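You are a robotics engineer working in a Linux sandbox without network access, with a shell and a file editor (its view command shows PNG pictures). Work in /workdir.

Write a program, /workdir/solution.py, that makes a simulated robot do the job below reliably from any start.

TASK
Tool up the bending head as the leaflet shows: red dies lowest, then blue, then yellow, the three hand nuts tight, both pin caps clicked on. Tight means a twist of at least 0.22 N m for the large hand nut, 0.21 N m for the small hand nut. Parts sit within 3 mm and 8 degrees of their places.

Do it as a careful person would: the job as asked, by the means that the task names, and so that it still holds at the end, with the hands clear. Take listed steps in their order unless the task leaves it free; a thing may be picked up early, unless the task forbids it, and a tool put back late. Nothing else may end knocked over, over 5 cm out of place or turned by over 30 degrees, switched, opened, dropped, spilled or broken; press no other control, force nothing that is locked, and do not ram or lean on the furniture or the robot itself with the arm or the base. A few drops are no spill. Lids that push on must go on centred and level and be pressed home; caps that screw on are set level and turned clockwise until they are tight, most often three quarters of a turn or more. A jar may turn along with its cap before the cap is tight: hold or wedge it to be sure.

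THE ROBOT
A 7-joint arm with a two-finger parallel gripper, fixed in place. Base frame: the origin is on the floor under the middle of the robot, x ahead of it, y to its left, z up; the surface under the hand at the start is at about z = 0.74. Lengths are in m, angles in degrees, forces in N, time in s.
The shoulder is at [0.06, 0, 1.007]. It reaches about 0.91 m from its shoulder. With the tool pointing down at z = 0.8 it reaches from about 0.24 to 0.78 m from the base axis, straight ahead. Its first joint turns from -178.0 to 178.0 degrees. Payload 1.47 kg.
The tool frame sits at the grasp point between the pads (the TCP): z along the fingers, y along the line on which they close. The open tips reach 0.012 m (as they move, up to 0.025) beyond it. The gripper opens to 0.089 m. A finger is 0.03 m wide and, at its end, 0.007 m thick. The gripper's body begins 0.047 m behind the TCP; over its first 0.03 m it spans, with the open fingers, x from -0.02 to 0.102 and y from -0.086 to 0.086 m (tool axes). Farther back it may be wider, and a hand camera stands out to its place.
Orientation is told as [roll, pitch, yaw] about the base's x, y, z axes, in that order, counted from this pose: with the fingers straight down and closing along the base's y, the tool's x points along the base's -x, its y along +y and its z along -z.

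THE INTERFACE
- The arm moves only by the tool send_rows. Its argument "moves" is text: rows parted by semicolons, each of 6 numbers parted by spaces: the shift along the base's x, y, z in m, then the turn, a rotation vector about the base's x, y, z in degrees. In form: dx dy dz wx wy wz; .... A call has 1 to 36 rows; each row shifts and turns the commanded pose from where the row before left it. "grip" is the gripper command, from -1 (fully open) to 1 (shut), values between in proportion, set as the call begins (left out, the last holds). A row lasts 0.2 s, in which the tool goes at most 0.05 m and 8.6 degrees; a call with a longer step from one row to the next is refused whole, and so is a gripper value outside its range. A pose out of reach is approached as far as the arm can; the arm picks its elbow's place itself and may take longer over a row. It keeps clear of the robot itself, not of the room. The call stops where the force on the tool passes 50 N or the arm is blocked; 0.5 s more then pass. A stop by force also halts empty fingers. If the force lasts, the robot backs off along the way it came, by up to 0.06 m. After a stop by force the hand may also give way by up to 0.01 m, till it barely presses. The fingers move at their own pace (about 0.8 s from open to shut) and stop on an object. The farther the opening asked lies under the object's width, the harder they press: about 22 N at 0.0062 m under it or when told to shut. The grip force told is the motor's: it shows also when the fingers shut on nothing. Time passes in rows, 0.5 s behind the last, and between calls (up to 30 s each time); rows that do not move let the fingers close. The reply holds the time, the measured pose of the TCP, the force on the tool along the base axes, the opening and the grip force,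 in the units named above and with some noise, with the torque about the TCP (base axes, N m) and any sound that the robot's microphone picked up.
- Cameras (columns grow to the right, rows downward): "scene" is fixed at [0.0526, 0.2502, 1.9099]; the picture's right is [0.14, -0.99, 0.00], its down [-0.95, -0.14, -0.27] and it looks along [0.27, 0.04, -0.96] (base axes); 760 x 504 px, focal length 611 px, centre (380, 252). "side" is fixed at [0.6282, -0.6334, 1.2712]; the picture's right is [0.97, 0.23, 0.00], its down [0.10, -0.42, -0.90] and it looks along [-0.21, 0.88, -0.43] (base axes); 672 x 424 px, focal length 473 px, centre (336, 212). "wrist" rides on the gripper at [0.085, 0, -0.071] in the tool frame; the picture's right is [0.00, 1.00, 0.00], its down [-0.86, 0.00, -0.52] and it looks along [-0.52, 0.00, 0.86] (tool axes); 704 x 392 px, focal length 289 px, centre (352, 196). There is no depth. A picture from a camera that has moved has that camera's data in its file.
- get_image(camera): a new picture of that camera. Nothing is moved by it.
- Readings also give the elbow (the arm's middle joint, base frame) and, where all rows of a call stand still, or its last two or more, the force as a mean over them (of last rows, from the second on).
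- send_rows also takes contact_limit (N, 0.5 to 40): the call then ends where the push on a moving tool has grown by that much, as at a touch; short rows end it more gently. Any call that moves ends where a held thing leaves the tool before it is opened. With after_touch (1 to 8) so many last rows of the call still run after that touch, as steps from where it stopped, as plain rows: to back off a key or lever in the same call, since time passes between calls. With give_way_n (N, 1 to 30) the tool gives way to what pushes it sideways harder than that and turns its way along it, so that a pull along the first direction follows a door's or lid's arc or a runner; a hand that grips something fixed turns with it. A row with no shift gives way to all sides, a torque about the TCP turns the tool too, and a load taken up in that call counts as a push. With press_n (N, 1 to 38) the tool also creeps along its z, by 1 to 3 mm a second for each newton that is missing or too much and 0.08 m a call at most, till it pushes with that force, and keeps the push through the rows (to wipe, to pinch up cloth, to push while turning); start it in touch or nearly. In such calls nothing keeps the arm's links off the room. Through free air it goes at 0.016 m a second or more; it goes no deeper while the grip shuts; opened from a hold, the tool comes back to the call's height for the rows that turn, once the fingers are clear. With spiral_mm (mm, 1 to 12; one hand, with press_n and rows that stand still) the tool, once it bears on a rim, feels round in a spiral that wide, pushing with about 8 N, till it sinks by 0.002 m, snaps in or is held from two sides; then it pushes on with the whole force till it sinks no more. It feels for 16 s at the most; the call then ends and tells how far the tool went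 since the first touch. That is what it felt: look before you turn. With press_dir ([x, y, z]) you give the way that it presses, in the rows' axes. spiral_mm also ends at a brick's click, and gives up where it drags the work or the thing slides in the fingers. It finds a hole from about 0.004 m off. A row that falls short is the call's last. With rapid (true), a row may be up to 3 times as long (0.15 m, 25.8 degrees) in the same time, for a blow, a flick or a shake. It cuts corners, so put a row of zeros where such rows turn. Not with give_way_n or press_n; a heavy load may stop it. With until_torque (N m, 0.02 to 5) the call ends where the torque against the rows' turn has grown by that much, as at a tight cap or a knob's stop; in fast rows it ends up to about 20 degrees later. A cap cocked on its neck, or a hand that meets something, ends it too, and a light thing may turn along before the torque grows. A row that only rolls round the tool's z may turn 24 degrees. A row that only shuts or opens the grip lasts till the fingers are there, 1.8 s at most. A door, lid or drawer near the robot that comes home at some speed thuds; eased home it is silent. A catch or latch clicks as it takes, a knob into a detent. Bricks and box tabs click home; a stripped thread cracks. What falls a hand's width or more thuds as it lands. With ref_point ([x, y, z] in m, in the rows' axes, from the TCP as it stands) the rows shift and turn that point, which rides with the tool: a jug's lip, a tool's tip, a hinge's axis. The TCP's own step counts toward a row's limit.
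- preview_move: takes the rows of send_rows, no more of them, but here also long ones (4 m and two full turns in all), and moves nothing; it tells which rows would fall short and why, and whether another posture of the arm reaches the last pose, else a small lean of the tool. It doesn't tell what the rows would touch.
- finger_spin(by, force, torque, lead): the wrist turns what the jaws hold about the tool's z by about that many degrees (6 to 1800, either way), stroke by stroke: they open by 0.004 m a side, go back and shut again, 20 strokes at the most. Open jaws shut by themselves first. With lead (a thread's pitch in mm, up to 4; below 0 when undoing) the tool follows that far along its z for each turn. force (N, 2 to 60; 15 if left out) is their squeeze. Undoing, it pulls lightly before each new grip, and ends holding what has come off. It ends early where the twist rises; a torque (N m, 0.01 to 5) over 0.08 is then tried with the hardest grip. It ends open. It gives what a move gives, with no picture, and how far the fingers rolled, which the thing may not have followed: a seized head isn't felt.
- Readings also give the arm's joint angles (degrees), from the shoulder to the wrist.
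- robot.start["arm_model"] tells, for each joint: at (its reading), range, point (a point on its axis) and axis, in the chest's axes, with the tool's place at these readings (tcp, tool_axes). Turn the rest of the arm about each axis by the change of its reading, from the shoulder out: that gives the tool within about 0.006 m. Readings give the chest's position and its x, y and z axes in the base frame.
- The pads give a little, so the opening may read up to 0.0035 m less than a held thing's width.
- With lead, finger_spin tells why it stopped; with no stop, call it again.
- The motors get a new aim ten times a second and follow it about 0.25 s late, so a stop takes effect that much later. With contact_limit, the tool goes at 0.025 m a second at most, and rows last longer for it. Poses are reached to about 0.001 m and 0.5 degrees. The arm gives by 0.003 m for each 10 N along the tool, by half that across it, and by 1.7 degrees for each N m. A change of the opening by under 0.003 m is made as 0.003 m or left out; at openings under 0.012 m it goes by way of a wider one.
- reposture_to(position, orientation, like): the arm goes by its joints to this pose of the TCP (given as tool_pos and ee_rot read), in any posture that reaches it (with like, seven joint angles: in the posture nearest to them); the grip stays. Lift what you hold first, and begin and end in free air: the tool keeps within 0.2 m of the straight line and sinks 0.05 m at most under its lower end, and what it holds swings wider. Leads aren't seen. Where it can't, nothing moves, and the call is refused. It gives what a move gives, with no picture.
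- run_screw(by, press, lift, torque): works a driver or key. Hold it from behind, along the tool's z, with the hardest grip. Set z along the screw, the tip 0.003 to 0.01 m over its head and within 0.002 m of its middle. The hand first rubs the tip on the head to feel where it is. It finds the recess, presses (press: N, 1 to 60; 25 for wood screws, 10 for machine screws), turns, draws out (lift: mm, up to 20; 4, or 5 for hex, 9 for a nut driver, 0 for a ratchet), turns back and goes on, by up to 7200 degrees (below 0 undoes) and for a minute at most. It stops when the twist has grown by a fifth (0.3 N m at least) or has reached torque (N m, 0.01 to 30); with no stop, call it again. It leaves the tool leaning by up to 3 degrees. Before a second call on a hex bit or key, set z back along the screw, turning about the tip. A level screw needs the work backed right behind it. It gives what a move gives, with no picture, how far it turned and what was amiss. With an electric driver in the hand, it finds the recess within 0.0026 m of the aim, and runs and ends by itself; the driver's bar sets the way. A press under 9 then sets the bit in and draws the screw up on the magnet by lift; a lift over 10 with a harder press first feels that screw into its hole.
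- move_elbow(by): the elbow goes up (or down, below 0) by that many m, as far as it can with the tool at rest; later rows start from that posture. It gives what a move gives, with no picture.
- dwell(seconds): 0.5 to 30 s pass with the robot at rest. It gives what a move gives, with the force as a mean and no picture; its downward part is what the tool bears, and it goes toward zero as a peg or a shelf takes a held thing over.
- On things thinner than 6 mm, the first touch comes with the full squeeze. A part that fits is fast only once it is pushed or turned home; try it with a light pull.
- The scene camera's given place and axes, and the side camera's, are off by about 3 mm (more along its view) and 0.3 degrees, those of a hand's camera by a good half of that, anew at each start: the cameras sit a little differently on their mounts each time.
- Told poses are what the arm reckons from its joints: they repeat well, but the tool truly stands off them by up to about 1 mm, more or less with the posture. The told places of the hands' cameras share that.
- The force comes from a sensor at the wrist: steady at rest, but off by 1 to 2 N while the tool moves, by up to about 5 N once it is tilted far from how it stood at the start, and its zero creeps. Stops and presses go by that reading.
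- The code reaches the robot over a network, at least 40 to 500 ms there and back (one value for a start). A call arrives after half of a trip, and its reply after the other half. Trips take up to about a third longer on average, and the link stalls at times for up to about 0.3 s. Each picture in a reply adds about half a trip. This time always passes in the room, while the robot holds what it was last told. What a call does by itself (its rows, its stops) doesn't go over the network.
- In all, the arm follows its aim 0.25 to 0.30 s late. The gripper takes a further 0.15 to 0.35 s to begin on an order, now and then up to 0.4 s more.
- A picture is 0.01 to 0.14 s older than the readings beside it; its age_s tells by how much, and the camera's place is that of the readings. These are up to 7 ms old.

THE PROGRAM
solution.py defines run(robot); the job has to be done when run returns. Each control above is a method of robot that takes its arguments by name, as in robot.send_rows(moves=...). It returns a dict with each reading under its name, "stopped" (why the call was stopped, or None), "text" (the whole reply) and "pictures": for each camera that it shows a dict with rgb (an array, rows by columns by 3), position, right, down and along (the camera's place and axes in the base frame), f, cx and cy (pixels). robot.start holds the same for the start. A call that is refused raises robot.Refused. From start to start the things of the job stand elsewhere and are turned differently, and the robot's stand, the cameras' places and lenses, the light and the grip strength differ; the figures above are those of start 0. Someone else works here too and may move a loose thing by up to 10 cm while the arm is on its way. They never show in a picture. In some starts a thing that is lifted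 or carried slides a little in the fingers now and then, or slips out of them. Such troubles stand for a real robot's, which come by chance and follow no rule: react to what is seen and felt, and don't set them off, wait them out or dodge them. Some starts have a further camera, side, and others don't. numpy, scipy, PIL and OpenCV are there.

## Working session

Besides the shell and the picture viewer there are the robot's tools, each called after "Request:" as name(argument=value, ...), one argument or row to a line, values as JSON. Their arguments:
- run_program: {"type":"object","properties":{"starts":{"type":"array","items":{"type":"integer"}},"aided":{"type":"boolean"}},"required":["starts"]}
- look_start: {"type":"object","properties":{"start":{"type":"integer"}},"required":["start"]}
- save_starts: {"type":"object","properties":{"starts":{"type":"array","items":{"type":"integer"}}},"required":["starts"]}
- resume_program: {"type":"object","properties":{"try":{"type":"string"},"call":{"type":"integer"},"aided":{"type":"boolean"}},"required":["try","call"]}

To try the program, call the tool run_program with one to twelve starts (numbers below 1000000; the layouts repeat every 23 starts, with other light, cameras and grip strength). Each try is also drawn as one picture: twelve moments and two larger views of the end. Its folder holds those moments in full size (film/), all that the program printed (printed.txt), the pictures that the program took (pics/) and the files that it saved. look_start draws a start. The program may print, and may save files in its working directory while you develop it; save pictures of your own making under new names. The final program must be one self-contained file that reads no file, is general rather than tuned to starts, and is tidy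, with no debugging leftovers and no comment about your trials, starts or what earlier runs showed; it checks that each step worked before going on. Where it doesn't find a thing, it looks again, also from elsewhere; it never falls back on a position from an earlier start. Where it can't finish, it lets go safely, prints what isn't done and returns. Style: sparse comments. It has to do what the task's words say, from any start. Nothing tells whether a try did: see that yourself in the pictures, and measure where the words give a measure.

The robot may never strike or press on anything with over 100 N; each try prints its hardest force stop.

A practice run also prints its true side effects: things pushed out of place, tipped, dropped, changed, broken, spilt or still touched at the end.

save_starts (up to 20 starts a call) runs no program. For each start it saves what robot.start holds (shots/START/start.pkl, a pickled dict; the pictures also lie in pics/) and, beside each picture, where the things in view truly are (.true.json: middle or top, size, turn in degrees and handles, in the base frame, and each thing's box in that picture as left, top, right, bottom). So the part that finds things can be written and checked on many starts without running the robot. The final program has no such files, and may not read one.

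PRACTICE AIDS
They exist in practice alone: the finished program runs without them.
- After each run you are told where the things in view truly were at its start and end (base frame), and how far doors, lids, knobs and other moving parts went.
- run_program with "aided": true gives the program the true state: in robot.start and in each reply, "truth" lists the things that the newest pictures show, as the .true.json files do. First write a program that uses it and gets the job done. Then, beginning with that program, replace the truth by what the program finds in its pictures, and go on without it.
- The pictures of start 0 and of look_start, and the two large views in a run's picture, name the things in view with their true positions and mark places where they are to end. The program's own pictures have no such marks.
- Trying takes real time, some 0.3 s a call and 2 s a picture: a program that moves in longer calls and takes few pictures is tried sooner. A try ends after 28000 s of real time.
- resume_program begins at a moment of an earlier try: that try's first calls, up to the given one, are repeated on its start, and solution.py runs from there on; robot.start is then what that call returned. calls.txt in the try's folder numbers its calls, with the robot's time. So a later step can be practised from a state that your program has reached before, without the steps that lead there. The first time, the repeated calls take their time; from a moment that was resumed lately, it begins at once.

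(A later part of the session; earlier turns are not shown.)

Request:
run_program(
  starts=[4,5,6,7,8,9,10,11,12,13,14,15],
)

```text
start 4: the program ran to its end; ended at 293 s after 114 calls; force stops 0; side effects: none; picture: runs/019_start4/film.png
truly, at the start (base frame, m): large bend die middle [0.725, -0.079, 0.755], turned -119.0 degrees; medium bend die middle [0.523, 0.095, 0.753], turned 12.0 degrees; small bend die middle [0.672, 0.075, 0.751], turned -60.0 degrees; large clamp die middle [0.47, 0.219, 0.755], turned -42.0 degrees; medium clamp die middle [0.76, 0.077, 0.753], turned 71.0 degrees; small clamp die middle [0.476, -0.036, 0.751], turned -95.0 degrees; large wiper die middle [0.688, -0.378, 0.755], turned 48.0 degrees; medium wiper die middle [0.549, -0.405, 0.753], turned -38.0 degrees; small wiper die middle [0.453, -0.441, 0.751], turned 100.0 degrees; large pressure die middle [0.457, -0.594, 0.755], turned 93.0 degrees; medium pressure die middle [0.615, -0.555, 0.753], turned 152.0 degrees; small pressure die middle [0.529, -0.571, 0.751], turned -98.0 degrees; drive pin middle [0.646, 0.185, 0.799], turned 28.0 degrees; tie bar middle [0.766, -0.506, 0.748], turned 145.0 degrees; small hand nut middle [0.445, -0.217, 0.754], turned 146.0 degrees; large hand nut middle [0.456, -0.152, 0.754], turned -80.0 degrees
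truly, at the end (base frame, m): large bend die middle [0.714, -0.057, 0.768], turned -98.0 degrees; medium bend die middle [0.523, 0.095, 0.753], turned 12.0 degrees; small bend die middle [0.672, 0.075, 0.751], turned -60.0 degrees; large clamp die middle [0.47, 0.219, 0.755], turned -42.0 degrees; medium clamp die middle [0.76, 0.077, 0.753], turned 71.0 degrees; small clamp die middle [0.476, -0.036, 0.751], turned -95.0 degrees; large wiper die middle [0.688, -0.378, 0.755], turned 48.0 degrees; medium wiper die middle [0.549, -0.405, 0.753], turned -38.0 degrees; small wiper die middle [0.453, -0.441, 0.751], turned 100.0 degrees; large pressure die middle [0.457, -0.594, 0.755], turned 93.0 degrees; medium pressure die middle [0.615, -0.555, 0.753], turned 152.0 degrees; small pressure die middle [0.529, -0.571, 0.751], turned -98.0 degrees; drive pin middle [0.646, 0.185, 0.799], turned 28.0 degrees; tie bar middle [0.766, -0.506, 0.748], turned 145.0 degrees; small hand nut middle [0.445, -0.217, 0.754], turned 146.0 degrees; large hand nut middle [0.456, -0.152, 0.754], turned -80.0 degrees
Trying again: the move was stopped: stopped in row 5: the held thing left the tool; the commanded pose is now the measured one.
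Trying again: the move was stopped: stopped in row 6: the held thing left the tool; the commanded pose is now the measured one.
Trying again: the red bend die was not found.
Trying again: the red bend die was not found.
Trying again: the red bend die was not found.
Trying again: the red bend die was not found.
Traceback (most recent call last):
  File "solution.py", line 1481, in run
    j.dump(len(j.fitted)); j.do(j.steps[len(j.fitted)])
                           ~~~~^^^^^^^^^^^^^^^^^^^^^^^^
  File "solution.py", line 1405, in do
    raise Failure(f"the {step.kind} could not be fitted")
<run_path>.Failure: the red bend die could not be fitted

calls 114 real 373 s

start 5: the program ran to its end; ended at 315 s after 136 calls; force stops 0; side effects: none; picture: runs/019_start5/film.png
truly, at the start (base frame, m): large bend die middle [0.485, 0.072, 0.755], turned 42.0 degrees; medium bend die middle [0.382, 0.075, 0.753], turned 170.0 degrees; small bend die middle [0.665, 0.006, 0.751], turned -60.0 degrees; large clamp die middle [0.495, 0.174, 0.755], turned 147.0 degrees; medium clamp die middle [0.694, 0.191, 0.753], turned -109.0 degrees; small clamp die middle [0.372, -0.051, 0.751], turned -106.0 degrees; large wiper die middle [0.381, -0.432, 0.755], turned -143.0 degrees; medium wiper die middle [0.341, -0.324, 0.753], turned -74.0 degrees; small wiper die middle [0.587, -0.399, 0.751], turned -105.0 degrees; large pressure die middle [0.439, -0.648, 0.755], turned 63.0 degrees; medium pressure die middle [0.644, -0.545, 0.753], turned 76.0 degrees; small pressure die middle [0.548, -0.554, 0.751], turned -104.0 degrees; drive pin middle [0.509, 0.274, 0.799], turned -18.0 degrees; tie bar middle [0.699, -0.331, 0.748], turned -120.0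 degrees; small hand nut middle [0.654, -0.227, 0.754], turned 91.0 degrees; large hand nut middle [0.431, -0.266, 0.754], turned -16.0 degrees
truly, at the end (base frame, m): large bend die middle [0.558, -0.15, 0.795], turned -90.0 degrees; medium bend die middle [0.554, 0.05, 0.776], turned -89.0 degrees; small bend die middle [0.665, 0.006, 0.751], turned -60.0 degrees; large clamp die middle [0.495, 0.174, 0.755], turned 147.0 degrees; medium clamp die middle [0.694, 0.191, 0.753], turned -109.0 degrees; small clamp die middle [0.372, -0.051, 0.751], turned -106.0 degrees; large wiper die middle [0.381, -0.432, 0.755], turned -143.0 degrees; medium wiper die middle [0.341, -0.324, 0.753], turned -74.0 degrees; small wiper die middle [0.587, -0.399, 0.751], turned -105.0 degrees; large pressure die middle [0.439, -0.648, 0.755], turned 63.0 degrees; medium pressure die middle [0.644, -0.545, 0.753], turned 76.0 degrees; small pressure die middle [0.548, -0.554, 0.751], turned -104.0 degrees; drive pin middle [0.509, 0.274, 0.799], turned -18.0 degrees; tie bar middle [0.699, -0.331, 0.748], turned -120.0 degrees; small hand nut middle [0.654, -0.227, 0.754], turned 91.0 degrees; large hand nut middle [0.431, -0.266, 0.754], turned -16.0 degrees
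Trying again: the blue bend die has shifted in the hand.
Trying again: the blue bend die is not where it was.
Trying again: the blue bend die was not found.
Trying again: the blue bend die was not found.
Trying again: the blue bend die was not found.
Trying again: the blue bend die was not found.
Traceback (most recent call last):
  File "solution.py", line 1481, in run
    j.dump(len(j.fitted)); j.do(j.steps[len(j.fitted)])
                           ~~~~^^^^^^^^^^^^^^^^^^^^^^^^
  File "solution.py", line 1405, in do
    raise Failure(f"the {step.kind} could not be fitted")
<run_path>.Failure: the blue bend die could not be fitted

calls 136 real 416 s

start 6: the program ran to its end; ended at 848 s after 426 calls; force stops 0; side effects: none; picture: runs/019_start6/film.png
truly, at the start (base frame, m): large bend die middle [0.352, 0.7, 0.755], turned 6.0 degrees; medium bend die middle [0.24, 0.471, 0.753], turned 37.0 degrees; small bend die middle [0.341, 0.564, 0.751], turned 147.0 degrees; large clamp die middle [0.45, 0.525, 0.755], turned 84.0 degrees; medium clamp die middle [0.268, 0.642, 0.753], turned -100.0 degrees; small clamp die middle [0.145, 0.656, 0.751], turned 5.0 degrees; large wiper die middle [0.602, -0.108, 0.755], turned -44.0 degrees; medium wiper die middle [0.368, 0.185, 0.753], turned -67.0 degrees; small wiper die middle [0.729, 0.14, 0.751], turned 39.0 degrees; large pressure die middle [0.517, 0.03, 0.755], turned -35.0 degrees; medium pressure die middle [0.556, 0.197, 0.753], turned -45.0 degrees; small pressure die middle [0.43, 0.104, 0.751], turned -44.0 degrees; drive pin middle [0.117, 0.49, 0.799], turned 18.0 degrees; tie bar middle [0.718, 0.278, 0.748], turned -152.0 degrees; small hand nut middle [0.597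, 0.369, 0.754], turned -141.0 degrees; large hand nut middle [0.165, 0.379, 0.754], turned -160.0 degrees
truly, at the end (base frame, m): large bend die middle [0.43, 0.359, 0.795], turned -45.0 degrees; medium bend die middle [0.43, 0.359, 0.823], turned -45.0 degrees; small bend die middle [0.43, 0.359, 0.847], turned -45.0 degrees; large clamp die middle [0.399, 0.411, 0.795], turned -45.0 degrees; medium clamp die middle [0.399, 0.412, 0.823], turned -45.0 degrees; small clamp die middle [0.399, 0.411, 0.847], turned -45.0 degrees; large wiper die middle [0.451, 0.31, 0.795], turned -45.0 degrees; medium wiper die middle [0.451, 0.31, 0.823], turned -45.0 degrees; small wiper die middle [0.451, 0.31, 0.847], turned -45.0 degrees; large pressure die middle [0.403, 0.275, 0.795], turned -45.0 degrees; medium pressure die middle [0.403, 0.276, 0.823], turned -45.0 degrees; small pressure die middle [0.403, 0.276, 0.847], turned -45.0 degrees; drive pin middle [0.446, 0.379, 0.826], turned 3.0 degrees; tie bar middle [0.471, 0.347, 0.866], turned -9.0 degrees; small hand nut middle [0.465, 0.303, 0.877], turned 75.0 degrees; large hand nut middle [0.516, 0.339, 0.896], turned 16.0 degrees
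Trying again: the blue bend die has shifted in the hand.
Trying again: the blue bend die has shifted in the hand.
Trying again: the yellow bend die has shifted in the hand.
fitted 19
calls 426 real 827 s

start 7: the program ran to its end; ended at 292 s after 115 calls; force stops 0; side effects: none; picture: runs/019_start7/film.png
truly, at the start (base frame, m): large bend die middle [0.497, 0.198, 0.755], turned -99.0 degrees; medium bend die middle [0.397, 0.155, 0.753], turned 17.0 degrees; small bend die middle [0.687, 0.262, 0.751], turned -151.0 degrees; large clamp die middle [0.753, 0.129, 0.755], turned 4.0 degrees; medium clamp die middle [0.55, 0.294, 0.753], turned -165.0 degrees; small clamp die middle [0.464, 0.31, 0.751], turned -152.0 degrees; large wiper die middle [0.432, -0.268, 0.755], turned 58.0 degrees; medium wiper die middle [0.756, -0.134, 0.753], turned 93.0 degrees; small wiper die middle [0.419, -0.422, 0.751], turned -60.0 degrees; large pressure die middle [0.408, 0.005, 0.755], turned 86.0 degrees; medium pressure die middle [0.687, -0.192, 0.753], turned -93.0 degrees; small pressure die middle [0.864, -0.291, 0.751], turned 15.0 degrees; drive pin middle [0.517, 0.431, 0.799], turned 34.0 degrees; tie bar middle [0.702, -0.279, 0.748], turned 5.0 degrees; small hand nut middle [0.36, 0.249, 0.754], turned 25.0 degrees; large hand nut middle [0.477, 0.081, 0.754], turned 58.0 degrees
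truly, at the end (base frame, m): large bend die middle [0.612, 0.029, 0.877], turned -121.0 degrees; medium bend die middle [0.397, 0.155, 0.753], turned 17.0 degrees; small bend die middle [0.687, 0.262, 0.751], turned -151.0 degrees; large clamp die middle [0.753, 0.129, 0.755], turned 4.0 degrees; medium clamp die middle [0.55, 0.294, 0.753], turned -165.0 degrees; small clamp die middle [0.464, 0.31, 0.751], turned -152.0 degrees; large wiper die middle [0.432, -0.268, 0.755], turned 58.0 degrees; medium wiper die middle [0.756, -0.134, 0.753], turned 93.0 degrees; small wiper die middle [0.419, -0.422, 0.751], turned -60.0 degrees; large pressure die middle [0.408, 0.005, 0.755], turned 86.0 degrees; medium pressure die middle [0.687, -0.192, 0.753], turned -93.0 degrees; small pressure die middle [0.864, -0.291, 0.751], turned 15.0 degrees; drive pin middle [0.517, 0.431, 0.799], turned 34.0 degrees; tie bar middle [0.702, -0.279, 0.748], turned 5.0 degrees; small hand nut middle [0.36, 0.249, 0.754], turned 25.0 degrees; large hand nut middle [0.477, 0.081, 0.754], turned 58.0 degrees
Trying again: the move was stopped: stopped in row 13: the held thing left the tool; the commanded pose is now the measured one.
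Trying again: the red bend die was not found.
Trying again: the red bend die was not found.
Trying again: the red bend die was not found.
Trying again: the red bend die was not found.
Trying again: the red bend die was not found.
Traceback (most recent call last):
  File "solution.py", line 1481, in run
    j.dump(len(j.fitted)); j.do(j.steps[len(j.fitted)])
                           ~~~~^^^^^^^^^^^^^^^^^^^^^^^^
  File "solution.py", line 1405, in do
    raise Failure(f"the {step.kind} could not be fitted")
<run_path>.Failure: the red bend die could not be fitted

calls 115 real 409 s

start 8: the program ran to its end; ended at 349 s after 142 calls; force stops 0; side effects: none; picture: runs/019_start8/film.png
truly, at the start (base frame, m): large bend die middle [0.516, 0.441, 0.755], turned 156.0 degrees; medium bend die middle [0.124, 0.449, 0.753], turned 45.0 degrees; small bend die middle [0.362, 0.685, 0.751], turned 173.0 degrees; large clamp die middle [0.264, 0.585, 0.755], turned 92.0 degrees; medium clamp die middle [0.207, 0.693, 0.753], turned -28.0 degrees; small clamp die middle [0.069, 0.538, 0.751], turned -16.0 degrees; large wiper die middle [0.576, 0.288, 0.755], turned -149.0 degrees; medium wiper die middle [0.531, 0.195, 0.753], turned 63.0 degrees; small wiper die middle [0.239, 0.293, 0.751], turned 168.0 degrees; large pressure die middle [0.641, -0.031, 0.755], turned 128.0 degrees; medium pressure die middle [0.834, 0.101, 0.753], turned -115.0 degrees; small pressure die middle [0.52, 0.046, 0.751], turned 53.0 degrees; drive pin middle [0.138, 0.606, 0.799], turned 40.0 degrees; tie bar middle [0.755, 0.217, 0.748], turned 50.0 degrees; small hand nut middle [0.292, 0.238, 0.754], turned -81.0 degrees; large hand nut middle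 [0.325, 0.503, 0.754], turned -57.0 degrees
truly, at the end (base frame, m): large bend die middle [0.43, 0.359, 0.795], turned -45.0 degrees; medium bend die middle [0.656, 0.549, 0.768], turned 52.0 degrees; small bend die middle [0.362, 0.685, 0.751], turned 173.0 degrees; large clamp die middle [0.264, 0.585, 0.755], turned 92.0 degrees; medium clamp die middle [0.207, 0.693, 0.753], turned -28.0 degrees; small clamp die middle [0.069, 0.538, 0.751], turned -16.0 degrees; large wiper die middle [0.576, 0.288, 0.755], turned -149.0 degrees; medium wiper die middle [0.531, 0.195, 0.753], turned 63.0 degrees; small wiper die middle [0.239, 0.293, 0.751], turned 168.0 degrees; large pressure die middle [0.641, -0.031, 0.755], turned 128.0 degrees; medium pressure die middle [0.834, 0.101, 0.753], turned -115.0 degrees; small pressure die middle [0.52, 0.046, 0.751], turned 53.0 degrees; drive pin middle [0.138, 0.606, 0.799], turned 40.0 degrees; tie bar middle [0.755, 0.217, 0.748], turned 50.0 degrees; small hand nut middle [0.292, 0.238, 0.754], turned -81.0 degrees; large hand nut middle [0.325, 0.503, 0.754], turned -57.0 degrees
Trying again: the move was stopped: stopped in row 14: the held thing left the tool; the commanded pose is now the measured one.
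Trying again: the blue bend die was not found.
Trying again: the blue bend die was not found.
Trying again: the blue bend die was not found.
Trying again: the blue bend die was not found.
Trying again: the blue bend die was not found.
Traceback (most recent call last):
  File "solution.py", line 1481, in run
    j.dump(len(j.fitted)); j.do(j.steps[len(j.fitted)])
                           ~~~~^^^^^^^^^^^^^^^^^^^^^^^^
  File "solution.py", line 1405, in do
    raise Failure(f"the {step.kind} could not be fitted")
<run_path>.Failure: the blue bend die could not be fitted

calls 142 real 426 s

start 9: the program ran to its end; ended at 325 s after 118 calls; force stops 0; side effects: none; picture: runs/019_start9/film.png
truly, at the start (base frame, m): large bend die middle [0.113, 0.634, 0.755], turned -113.0 degrees; medium bend die middle [0.105, 0.49, 0.753], turned -64.0 degrees; small bend die middle [0.274, 0.666, 0.751], turned -42.0 degrees; large clamp die middle [-0.003, 0.75, 0.755], turned -138.0 degrees; medium clamp die middle [0.182, 0.455, 0.753], turned -43.0 degrees; small clamp die middle [0.495, 0.345, 0.751], turned -62.0 degrees; large wiper die middle [0.411, 0.259, 0.755], turned 16.0 degrees; medium wiper die middle [0.588, 0.248, 0.753], turned 60.0 degrees; small wiper die middle [0.377, 0.175, 0.751], turned -39.0 degrees; large pressure die middle [0.52, 0.145, 0.755], turned -26.0 degrees; medium pressure die middle [0.603, 0.062, 0.753], turned 132.0 degrees; small pressure die middle [0.753, 0.148, 0.751], turned -138.0 degrees; drive pin middle [0.16, 0.777, 0.799], turned 58.0 degrees; tie bar middle [0.681, 0.387, 0.748], turned 113.0 degrees; small hand nut middle [0.454, 0.603, 0.754], turned -96.0 degrees; large hand nut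 middle [0.357, 0.315, 0.754], turned 33.0 degrees
truly, at the end (base frame, m): large bend die middle [0.185, 0.556, 0.755], turned -77.0 degrees; medium bend die middle [0.105, 0.49, 0.753], turned -64.0 degrees; small bend die middle [0.274, 0.666, 0.751], turned -42.0 degrees; large clamp die middle [-0.003, 0.75, 0.755], turned -138.0 degrees; medium clamp die middle [0.182, 0.455, 0.753], turned -43.0 degrees; small clamp die middle [0.495, 0.345, 0.751], turned -62.0 degrees; large wiper die middle [0.411, 0.259, 0.755], turned 16.0 degrees; medium wiper die middle [0.588, 0.248, 0.753], turned 60.0 degrees; small wiper die middle [0.377, 0.175, 0.751], turned -39.0 degrees; large pressure die middle [0.52, 0.145, 0.755], turned -26.0 degrees; medium pressure die middle [0.603, 0.062, 0.753], turned 132.0 degrees; small pressure die middle [0.753, 0.148, 0.751], turned -138.0 degrees; drive pin middle [0.16, 0.777, 0.799], turned 58.0 degrees; tie bar middle [0.681, 0.387, 0.748], turned 113.0 degrees; small hand nut middle [0.454, 0.603, 0.754], turned -96.0 degrees; large hand nut middle [0.357, 0.315, 0.754], turned 33.0 degrees
Trying again: the move was stopped: stopped in row 14: the held thing left the tool; the commanded pose is now the measured one.
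Trying again: the red bend die was not found.
Trying again: the red bend die was not found.
Trying again: the red bend die was not found.
Trying again: the red bend die was not found.
Trying again: the red bend die was not found.
Traceback (most recent call last):
  File "solution.py", line 1481, in run
    j.dump(len(j.fitted)); j.do(j.steps[len(j.fitted)])
                           ~~~~^^^^^^^^^^^^^^^^^^^^^^^^
  File "solution.py", line 1405, in do
    raise Failure(f"the {step.kind} could not be fitted")
<run_path>.Failure: the red bend die could not be fitted

calls 118 real 361 s

start 10: the program ran to its end; ended at 934 s after 446 calls; force stops 0; side effects: none; picture: runs/019_start10/film.png
truly, at the start (base frame, m): large bend die middle [0.499, 0.533, 0.755], turned -136.0 degrees; medium bend die middle [0.102, 0.57, 0.753], turned -124.0 degrees; small bend die middle [0.271, 0.716, 0.751], turned 176.0 degrees; large clamp die middle [0.37, 0.672, 0.755], turned 119.0 degrees; medium clamp die middle [0.293, 0.542, 0.753], turned 67.0 degrees; small clamp die middle [0.173, 0.436, 0.751], turned 64.0 degrees; large wiper die middle [0.676, 0.148, 0.755], turned 69.0 degrees; medium wiper die middle [0.62, 0.47, 0.753], turned -155.0 degrees; small wiper die middle [0.518, 0.069, 0.751], turned 154.0 degrees; large pressure die middle [0.686, -0.026, 0.755], turned 72.0 degrees; medium pressure die middle [0.646, 0.261, 0.753], turned 78.0 degrees; small pressure die middle [0.811, 0.127, 0.751], turned -128.0 degrees; drive pin middle [0.172, 0.664, 0.799], turned 66.0 degrees; tie bar middle [0.81, 0.273, 0.748], turned 48.0 degrees; small hand nut middle [0.413, 0.166, 0.754], turned 15.0 degrees; large hand nut middle [0.403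, 0.48, 0.754], turned 45.0 degrees
truly, at the end (base frame, m): large bend die middle [0.5, 0.359, 0.795], turned -45.0 degrees; medium bend die middle [0.501, 0.359, 0.823], turned -45.0 degrees; small bend die middle [0.501, 0.359, 0.847], turned -45.0 degrees; large clamp die middle [0.47, 0.411, 0.795], turned -45.0 degrees; medium clamp die middle [0.47, 0.411, 0.823], turned -45.0 degrees; small clamp die middle [0.469, 0.411, 0.847], turned -45.0 degrees; large wiper die middle [0.522, 0.309, 0.795], turned -44.0 degrees; medium wiper die middle [0.522, 0.31, 0.823], turned -45.0 degrees; small wiper die middle [0.522, 0.31, 0.847], turned -45.0 degrees; large pressure die middle [0.474, 0.275, 0.795], turned -45.0 degrees; medium pressure die middle [0.474, 0.275, 0.823], turned -45.0 degrees; small pressure die middle [0.474, 0.276, 0.847], turned -45.0 degrees; drive pin middle [0.517, 0.379, 0.826], turned 21.0 degrees; tie bar middle [0.541, 0.346, 0.866], turned -9.0 degrees; small hand nut middle [0.535, 0.303, 0.877], turned -105.0 degrees; large hand nut middle [0.587, 0.339, 0.896], turned -165.0 degrees
Trying again: the yellow wiper die was not gripped.
fitted 19
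calls 446 real 877 s

start 11: the program ran to its end; ended at 810 s after 459 calls; force stops 0; side effects: none; picture: runs/019_start11/film.png
truly, at the start (base frame, m): large bend die middle [0.435, 0.391, 0.755], turned -83.0 degrees; medium bend die middle [0.317, 0.64, 0.753], turned 135.0 degrees; small bend die middle [0.626, 0.423, 0.751], turned -77.0 degrees; large clamp die middle [0.621, 0.621, 0.755], turned 50.0 degrees; medium clamp die middle [0.529, 0.381, 0.753], turned 45.0 degrees; small clamp die middle [0.534, 0.632, 0.751], turned 47.0 degrees; large wiper die middle [0.493, 0.013, 0.755], turned 55.0 degrees; medium wiper die middle [0.396, 0.0, 0.753], turned 1.0 degrees; small wiper die middle [0.663, -0.055, 0.751], turned 44.0 degrees; large pressure die middle [0.505, -0.197, 0.755], turned -127.0 degrees; medium pressure die middle [0.678, -0.161, 0.753], turned 28.0 degrees; small pressure die middle [0.379, -0.259, 0.751], turned 149.0 degrees; drive pin middle [0.525, 0.487, 0.799], turned 24.0 degrees; tie bar middle [0.359, -0.102, 0.748], turned 138.0 degrees; small hand nut middle [0.258, -0.07, 0.754], turned -173.0 degrees; large hand nut middle [0.342, 0.295, 0.754], turned 21.0 degrees
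truly, at the end (base frame, m): large bend die middle [0.508, 0.2, 0.795], turned -90.0 degrees; medium bend die middle [0.508, 0.2, 0.823], turned -89.0 degrees; small bend die middle [0.508, 0.2, 0.847], turned -90.0 degrees; large clamp die middle [0.523, 0.259, 0.795], turned -89.0 degrees; medium clamp die middle [0.524, 0.259, 0.823], turned -90.0 degrees; small clamp die middle [0.523, 0.259, 0.847], turned -90.0 degrees; large wiper die middle [0.488, 0.151, 0.795], turned -90.0 degrees; medium wiper die middle [0.488, 0.15, 0.823], turned -90.0 degrees; small wiper die middle [0.488, 0.15, 0.847], turned -90.0 degrees; large pressure die middle [0.43, 0.16, 0.795], turned -89.0 degrees; medium pressure die middle [0.43, 0.16, 0.823], turned -90.0 degrees; small pressure die middle [0.43, 0.16, 0.847], turned -90.0 degrees; drive pin middle [0.533, 0.203, 0.826], turned 24.0 degrees; tie bar middle [0.528, 0.163, 0.866], turned 126.0 degrees; small hand nut middle [0.493, 0.136, 0.877], turned 90.0 degrees; large hand nut middle [0.5, 0.2, 0.896], turned -90.0 degrees
Trying again: the blue bend die has shifted in the hand.
Trying again: the blue bend die has shifted in the hand.
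Trying again: the hand touched something on its way to the yellow bend die.
Trying again: the move was stopped: stopped in row 4: the held thing left the tool; the commanded pose is now the measured one.
Trying again: the move was stopped: stopped in row 1: the held thing left the tool; the commanded pose is now the measured one.
fitted 19
calls 459 real 799 s

start 12: the program ran to its end; ended at 818 s after 403 calls; force stops 0; side effects: none; picture: runs/019_start12/film.png
truly, at the start (base frame, m): large bend die middle [0.204, 0.625, 0.755], turned 172.0 degrees; medium bend die middle [0.276, 0.293, 0.753], turned 55.0 degrees; small bend die middle [0.31, 0.544, 0.751], turned -73.0 degrees; large clamp die middle [0.153, 0.349, 0.755], turned -116.0 degrees; medium clamp die middle [0.322, 0.679, 0.753], turned 35.0 degrees; small clamp die middle [0.095, 0.44, 0.751], turned 72.0 degrees; large wiper die middle [0.629, -0.041, 0.755], turned 139.0 degrees; medium wiper die middle [0.718, 0.326, 0.753], turned -20.0 degrees; small wiper die middle [0.423, 0.163, 0.751], turned -132.0 degrees; large pressure die middle [0.486, 0.034, 0.755], turned 53.0 degrees; medium pressure die middle [0.8, 0.191, 0.753], turned -80.0 degrees; small pressure die middle [0.573, 0.119, 0.751], turned 75.0 degrees; drive pin middle [0.065, 0.535, 0.799], turned 50.0 degrees; tie bar middle [0.502, 0.249, 0.748], turned 74.0 degrees; small hand nut middle [0.46, 0.465, 0.754], turned -128.0 degrees; large hand nut middle [0.305, 0.184, 0.754], turned -13.0 degrees
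truly, at the end (base frame, m): large bend die middle [0.394, 0.394, 0.795], turned -45.0 degrees; medium bend die middle [0.394, 0.395, 0.823], turned -45.0 degrees; small bend die middle [0.395, 0.395, 0.847], turned -45.0 degrees; large clamp die middle [0.364, 0.447, 0.795], turned -45.0 degrees; medium clamp die middle [0.364, 0.447, 0.823], turned -45.0 degrees; small clamp die middle [0.364, 0.448, 0.847], turned -44.0 degrees; large wiper die middle [0.415, 0.346, 0.795], turned -47.0 degrees; medium wiper die middle [0.416, 0.345, 0.823], turned -45.0 degrees; small wiper die middle [0.416, 0.346, 0.847], turned -45.0 degrees; large pressure die middle [0.368, 0.311, 0.795], turned -45.0 degrees; medium pressure die middle [0.367, 0.311, 0.823], turned -45.0 degrees; small pressure die middle [0.368, 0.312, 0.847], turned -45.0 degrees; drive pin middle [0.41, 0.415, 0.826], turned 5.0 degrees; tie bar middle [0.502, 0.249, 0.748], turned 74.0 degrees; small hand nut middle [0.46, 0.465, 0.754], turned -128.0 degrees; large hand nut middle [0.305, 0.184, 0.754], turned -13.0 degrees
Trying again: the blue bend die has shifted in the hand.
Trying again: the pin cap is not where it was.
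Trying again: the pin cap is not where it was.
Trying again: the pin cap is not where it was.
Trying again: the pin cap is not where it was.
Trying again: the pin cap is not where it was.
Trying again: the pin cap is not where it was.
Traceback (most recent call last):
  File "solution.py", line 1481, in run
    j.dump(len(j.fitted)); j.do(j.steps[len(j.fitted)])
                           ~~~~^^^^^^^^^^^^^^^^^^^^^^^^
  File "solution.py", line 1405, in do
    raise Failure(f"the {step.kind} could not be fitted")
<run_path>.Failure: the pin cap could not be fitted

calls 403 real 766 s

start 13: the program ran to its end; ended at 296 s after 115 calls; force stops 0; side effects: none; picture: runs/019_start13/film.png
truly, at the start (base frame, m): large bend die middle [0.688, 0.293, 0.755], turned -51.0 degrees; medium bend die middle [0.374, 0.29, 0.753], turned -55.0 degrees; small bend die middle [0.596, 0.377, 0.751], turned -101.0 degrees; large clamp die middle [0.43, 0.475, 0.755], turned -120.0 degrees; medium clamp die middle [0.477, 0.638, 0.753], turned 75.0 degrees; small clamp die middle [0.346, 0.555, 0.751], turned -135.0 degrees; large wiper die middle [0.924, -0.054, 0.755], turned 162.0 degrees; medium wiper die middle [0.669, -0.222, 0.753], turned 99.0 degrees; small wiper die middle [0.586, 0.005, 0.751], turned -126.0 degrees; large pressure die middle [0.711, 0.118, 0.755], turned -1.0 degrees; medium pressure die middle [0.84, 0.04, 0.753], turned -139.0 degrees; small pressure die middle [0.764, -0.092, 0.751], turned -109.0 degrees; drive pin middle [0.3, 0.4, 0.799], turned 50.0 degrees; tie bar middle [0.865, 0.138, 0.748], turned -54.0 degrees; small hand nut middle [0.702, -0.017, 0.754], turned 92.0 degrees; large hand nut middle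 [0.157, 0.323, 0.754], turned -83.0 degrees
truly, at the end (base frame, m): large bend die middle [0.742, 0.305, 0.755], turned -34.0 degrees; medium bend die middle [0.374, 0.29, 0.753], turned -55.0 degrees; small bend die middle [0.596, 0.377, 0.751], turned -101.0 degrees; large clamp die middle [0.43, 0.475, 0.755], turned -120.0 degrees; medium clamp die middle [0.477, 0.638, 0.753], turned 75.0 degrees; small clamp die middle [0.346, 0.555, 0.751], turned -135.0 degrees; large wiper die middle [0.924, -0.054, 0.755], turned 162.0 degrees; medium wiper die middle [0.669, -0.222, 0.753], turned 99.0 degrees; small wiper die middle [0.586, 0.005, 0.751], turned -126.0 degrees; large pressure die middle [0.711, 0.118, 0.755], turned -1.0 degrees; medium pressure die middle [0.84, 0.04, 0.753], turned -139.0 degrees; small pressure die middle [0.764, -0.092, 0.751], turned -109.0 degrees; drive pin middle [0.3, 0.4, 0.799], turned 50.0 degrees; tie bar middle [0.865, 0.138, 0.748], turned -54.0 degrees; small hand nut middle [0.702, -0.017, 0.754], turned 92.0 degrees; large hand nut middle [0.157, 0.323, 0.754], turned -83.0 degrees
Trying again: the move was stopped: stopped in row 5: the held thing left the tool; the commanded pose is now the measured one.
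Trying again: the red bend die was not found.
Trying again: the red bend die was not found.
Trying again: the red bend die was not found.
Trying again: the red bend die was not found.
Trying again: the red bend die was not found.
Traceback (most recent call last):
  File "solution.py", line 1481, in run
    j.dump(len(j.fitted)); j.do(j.steps[len(j.fitted)])
                           ~~~~^^^^^^^^^^^^^^^^^^^^^^^^
  File "solution.py", line 1405, in do
    raise Failure(f"the {step.kind} could not be fitted")
<run_path>.Failure: the red bend die could not be fitted

calls 115 real 390 s

start 14: the program ran to its end; ended at 793 s after 428 calls; force stops 0; side effects: none; picture: runs/019_start14/film.png
truly, at the start (base frame, m): large bend die middle [0.634, 0.171, 0.755], turned -26.0 degrees; medium bend die middle [0.316, 0.386, 0.753], turned -112.0 degrees; small bend die middle [0.461, 0.313, 0.751], turned -113.0 degrees; large clamp die middle [0.674, 0.386, 0.755], turned -42.0 degrees; medium clamp die middle [0.345, 0.527, 0.753], turned 5.0 degrees; small clamp die middle [0.476, 0.411, 0.751], turned 138.0 degrees; large wiper die middle [0.307, 0.0, 0.755], turned 164.0 degrees; medium wiper die middle [0.605, -0.044, 0.753], turned -114.0 degrees; small wiper die middle [0.307, -0.204, 0.751], turned 27.0 degrees; large pressure die middle [0.416, -0.215, 0.755], turned 149.0 degrees; medium pressure die middle [0.331, -0.105, 0.753], turned -174.0 degrees; small pressure die middle [0.469, -0.088, 0.751], turned 40.0 degrees; drive pin middle [0.468, 0.501, 0.799], turned -13.0 degrees; tie bar middle [0.607, -0.161, 0.748], turned 130.0 degrees; small hand nut middle [0.364, 0.173, 0.754], turned 39.0 degrees; large hand nut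 middle [0.327, 0.085, 0.754], turned 139.0 degrees
truly, at the end (base frame, m): large bend die middle [0.508, 0.1, 0.795], turned -90.0 degrees; medium bend die middle [0.508, 0.1, 0.823], turned -90.0 degrees; small bend die middle [0.508, 0.1, 0.847], turned -90.0 degrees; large clamp die middle [0.523, 0.159, 0.795], turned -90.0 degrees; medium clamp die middle [0.523, 0.159, 0.823], turned -90.0 degrees; small clamp die middle [0.524, 0.159, 0.847], turned -90.0 degrees; large wiper die middle [0.489, 0.051, 0.795], turned -91.0 degrees; medium wiper die middle [0.488, 0.05, 0.823], turned -89.0 degrees; small wiper die middle [0.488, 0.051, 0.847], turned -90.0 degrees; large pressure die middle [0.43, 0.06, 0.795], turned -90.0 degrees; medium pressure die middle [0.43, 0.06, 0.823], turned -90.0 degrees; small pressure die middle [0.43, 0.059, 0.847], turned -90.0 degrees; drive pin middle [0.533, 0.102, 0.826], turned -42.0 degrees; tie bar middle [0.528, 0.063, 0.866], turned 126.0 degrees; small hand nut middle [0.493, 0.036, 0.877], turned -91.0 degrees; large hand nut middle [0.555, 0.025, 0.896], turned 150.0 degrees
Trying again: the red bend die was not gripped.
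Trying again: the move was stopped: stopped in row 9: the held thing left the tool; the commanded pose is now the measured one.
Trying again: the blue bend die has shifted in the hand.
Trying again: the move was stopped: stopped in row 6: the held thing left the tool; the commanded pose is now the measured one.
Trying again: the move was stopped: stopped in row 6: the held thing left the tool; the commanded pose is now the measured one.
fitted 19
calls 428 real 791 s

start 15: the program ran to its end; ended at 231 s after 102 calls; force stops 0; side effects: none; picture: runs/019_start15/film.png
truly, at the start (base frame, m): large bend die middle [0.241, 0.518, 0.755], turned -40.0 degrees; medium bend die middle [0.064, 0.552, 0.753], turned 34.0 degrees; small bend die middle [-0.032, 0.707, 0.751], turned 82.0 degrees; large clamp die middle [0.203, 0.643, 0.755], turned -141.0 degrees; medium clamp die middle [0.174, 0.41, 0.753], turned -103.0 degrees; small clamp die middle [-0.003, 0.475, 0.751], turned 41.0 degrees; large wiper die middle [0.602, 0.219, 0.755], turned -82.0 degrees; medium wiper die middle [0.536, 0.497, 0.753], turned -50.0 degrees; small wiper die middle [0.634, -0.002, 0.751], turned -2.0 degrees; large pressure die middle [0.47, 0.222, 0.755], turned -78.0 degrees; medium pressure die middle [0.568, 0.319, 0.753], turned 46.0 degrees; small pressure die middle [0.526, 0.066, 0.751], turned 70.0 degrees; drive pin middle [0.179, 0.74, 0.799], turned 23.0 degrees; tie bar middle [0.743, 0.24, 0.748], turned 17.0 degrees; small hand nut middle [0.244, 0.23, 0.754], turned 157.0 degrees; large hand nut middle [0.38, 0.186, 0.754], turned 148.0 degrees
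truly, at the end (base frame, m): large bend die middle [0.335, 0.45, 0.882], turned -41.0 degrees; medium bend die middle [0.064, 0.552, 0.753], turned 34.0 degrees; small bend die middle [-0.032, 0.707, 0.751], turned 82.0 degrees; large clamp die middle [0.203, 0.643, 0.755], turned -141.0 degrees; medium clamp die middle [0.174, 0.41, 0.753], turned -103.0 degrees; small clamp die middle [-0.003, 0.475, 0.751], turned 41.0 degrees; large wiper die middle [0.602, 0.219, 0.755], turned -82.0 degrees; medium wiper die middle [0.536, 0.497, 0.753], turned -50.0 degrees; small wiper die middle [0.634, -0.002, 0.751], turned -2.0 degrees; large pressure die middle [0.47, 0.222, 0.755], turned -78.0 degrees; medium pressure die middle [0.568, 0.319, 0.753], turned 46.0 degrees; small pressure die middle [0.526, 0.066, 0.751], turned 70.0 degrees; drive pin middle [0.179, 0.74, 0.799], turned 23.0 degrees; tie bar middle [0.743, 0.24, 0.748], turned 17.0 degrees; small hand nut middle [0.244, 0.23, 0.754], turned 157.0 degrees; large hand nut middle [0.38, 0.186, 0.754], turned 148.0 degrees
Trying again: the red bend die was not gripped.
Trying again: the red bend die is not where it was.
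Trying again: the move was stopped: stopped in row 12: the held thing left the tool; the commanded pose is now the measured one.
Trying again: the red bend die was not found.
Trying again: the red bend die was not found.
Trying again: the red bend die was not found.
Traceback (most recent call last):
  File "solution.py", line 1481, in run
    j.dump(len(j.fitted)); j.do(j.steps[len(j.fitted)])
                           ~~~~^^^^^^^^^^^^^^^^^^^^^^^^
  File "solution.py", line 1405, in do
    raise Failure(f"the {step.kind} could not be fitted")
<run_path>.Failure: the red bend die could not be fitted

calls 102 real 313 s
```

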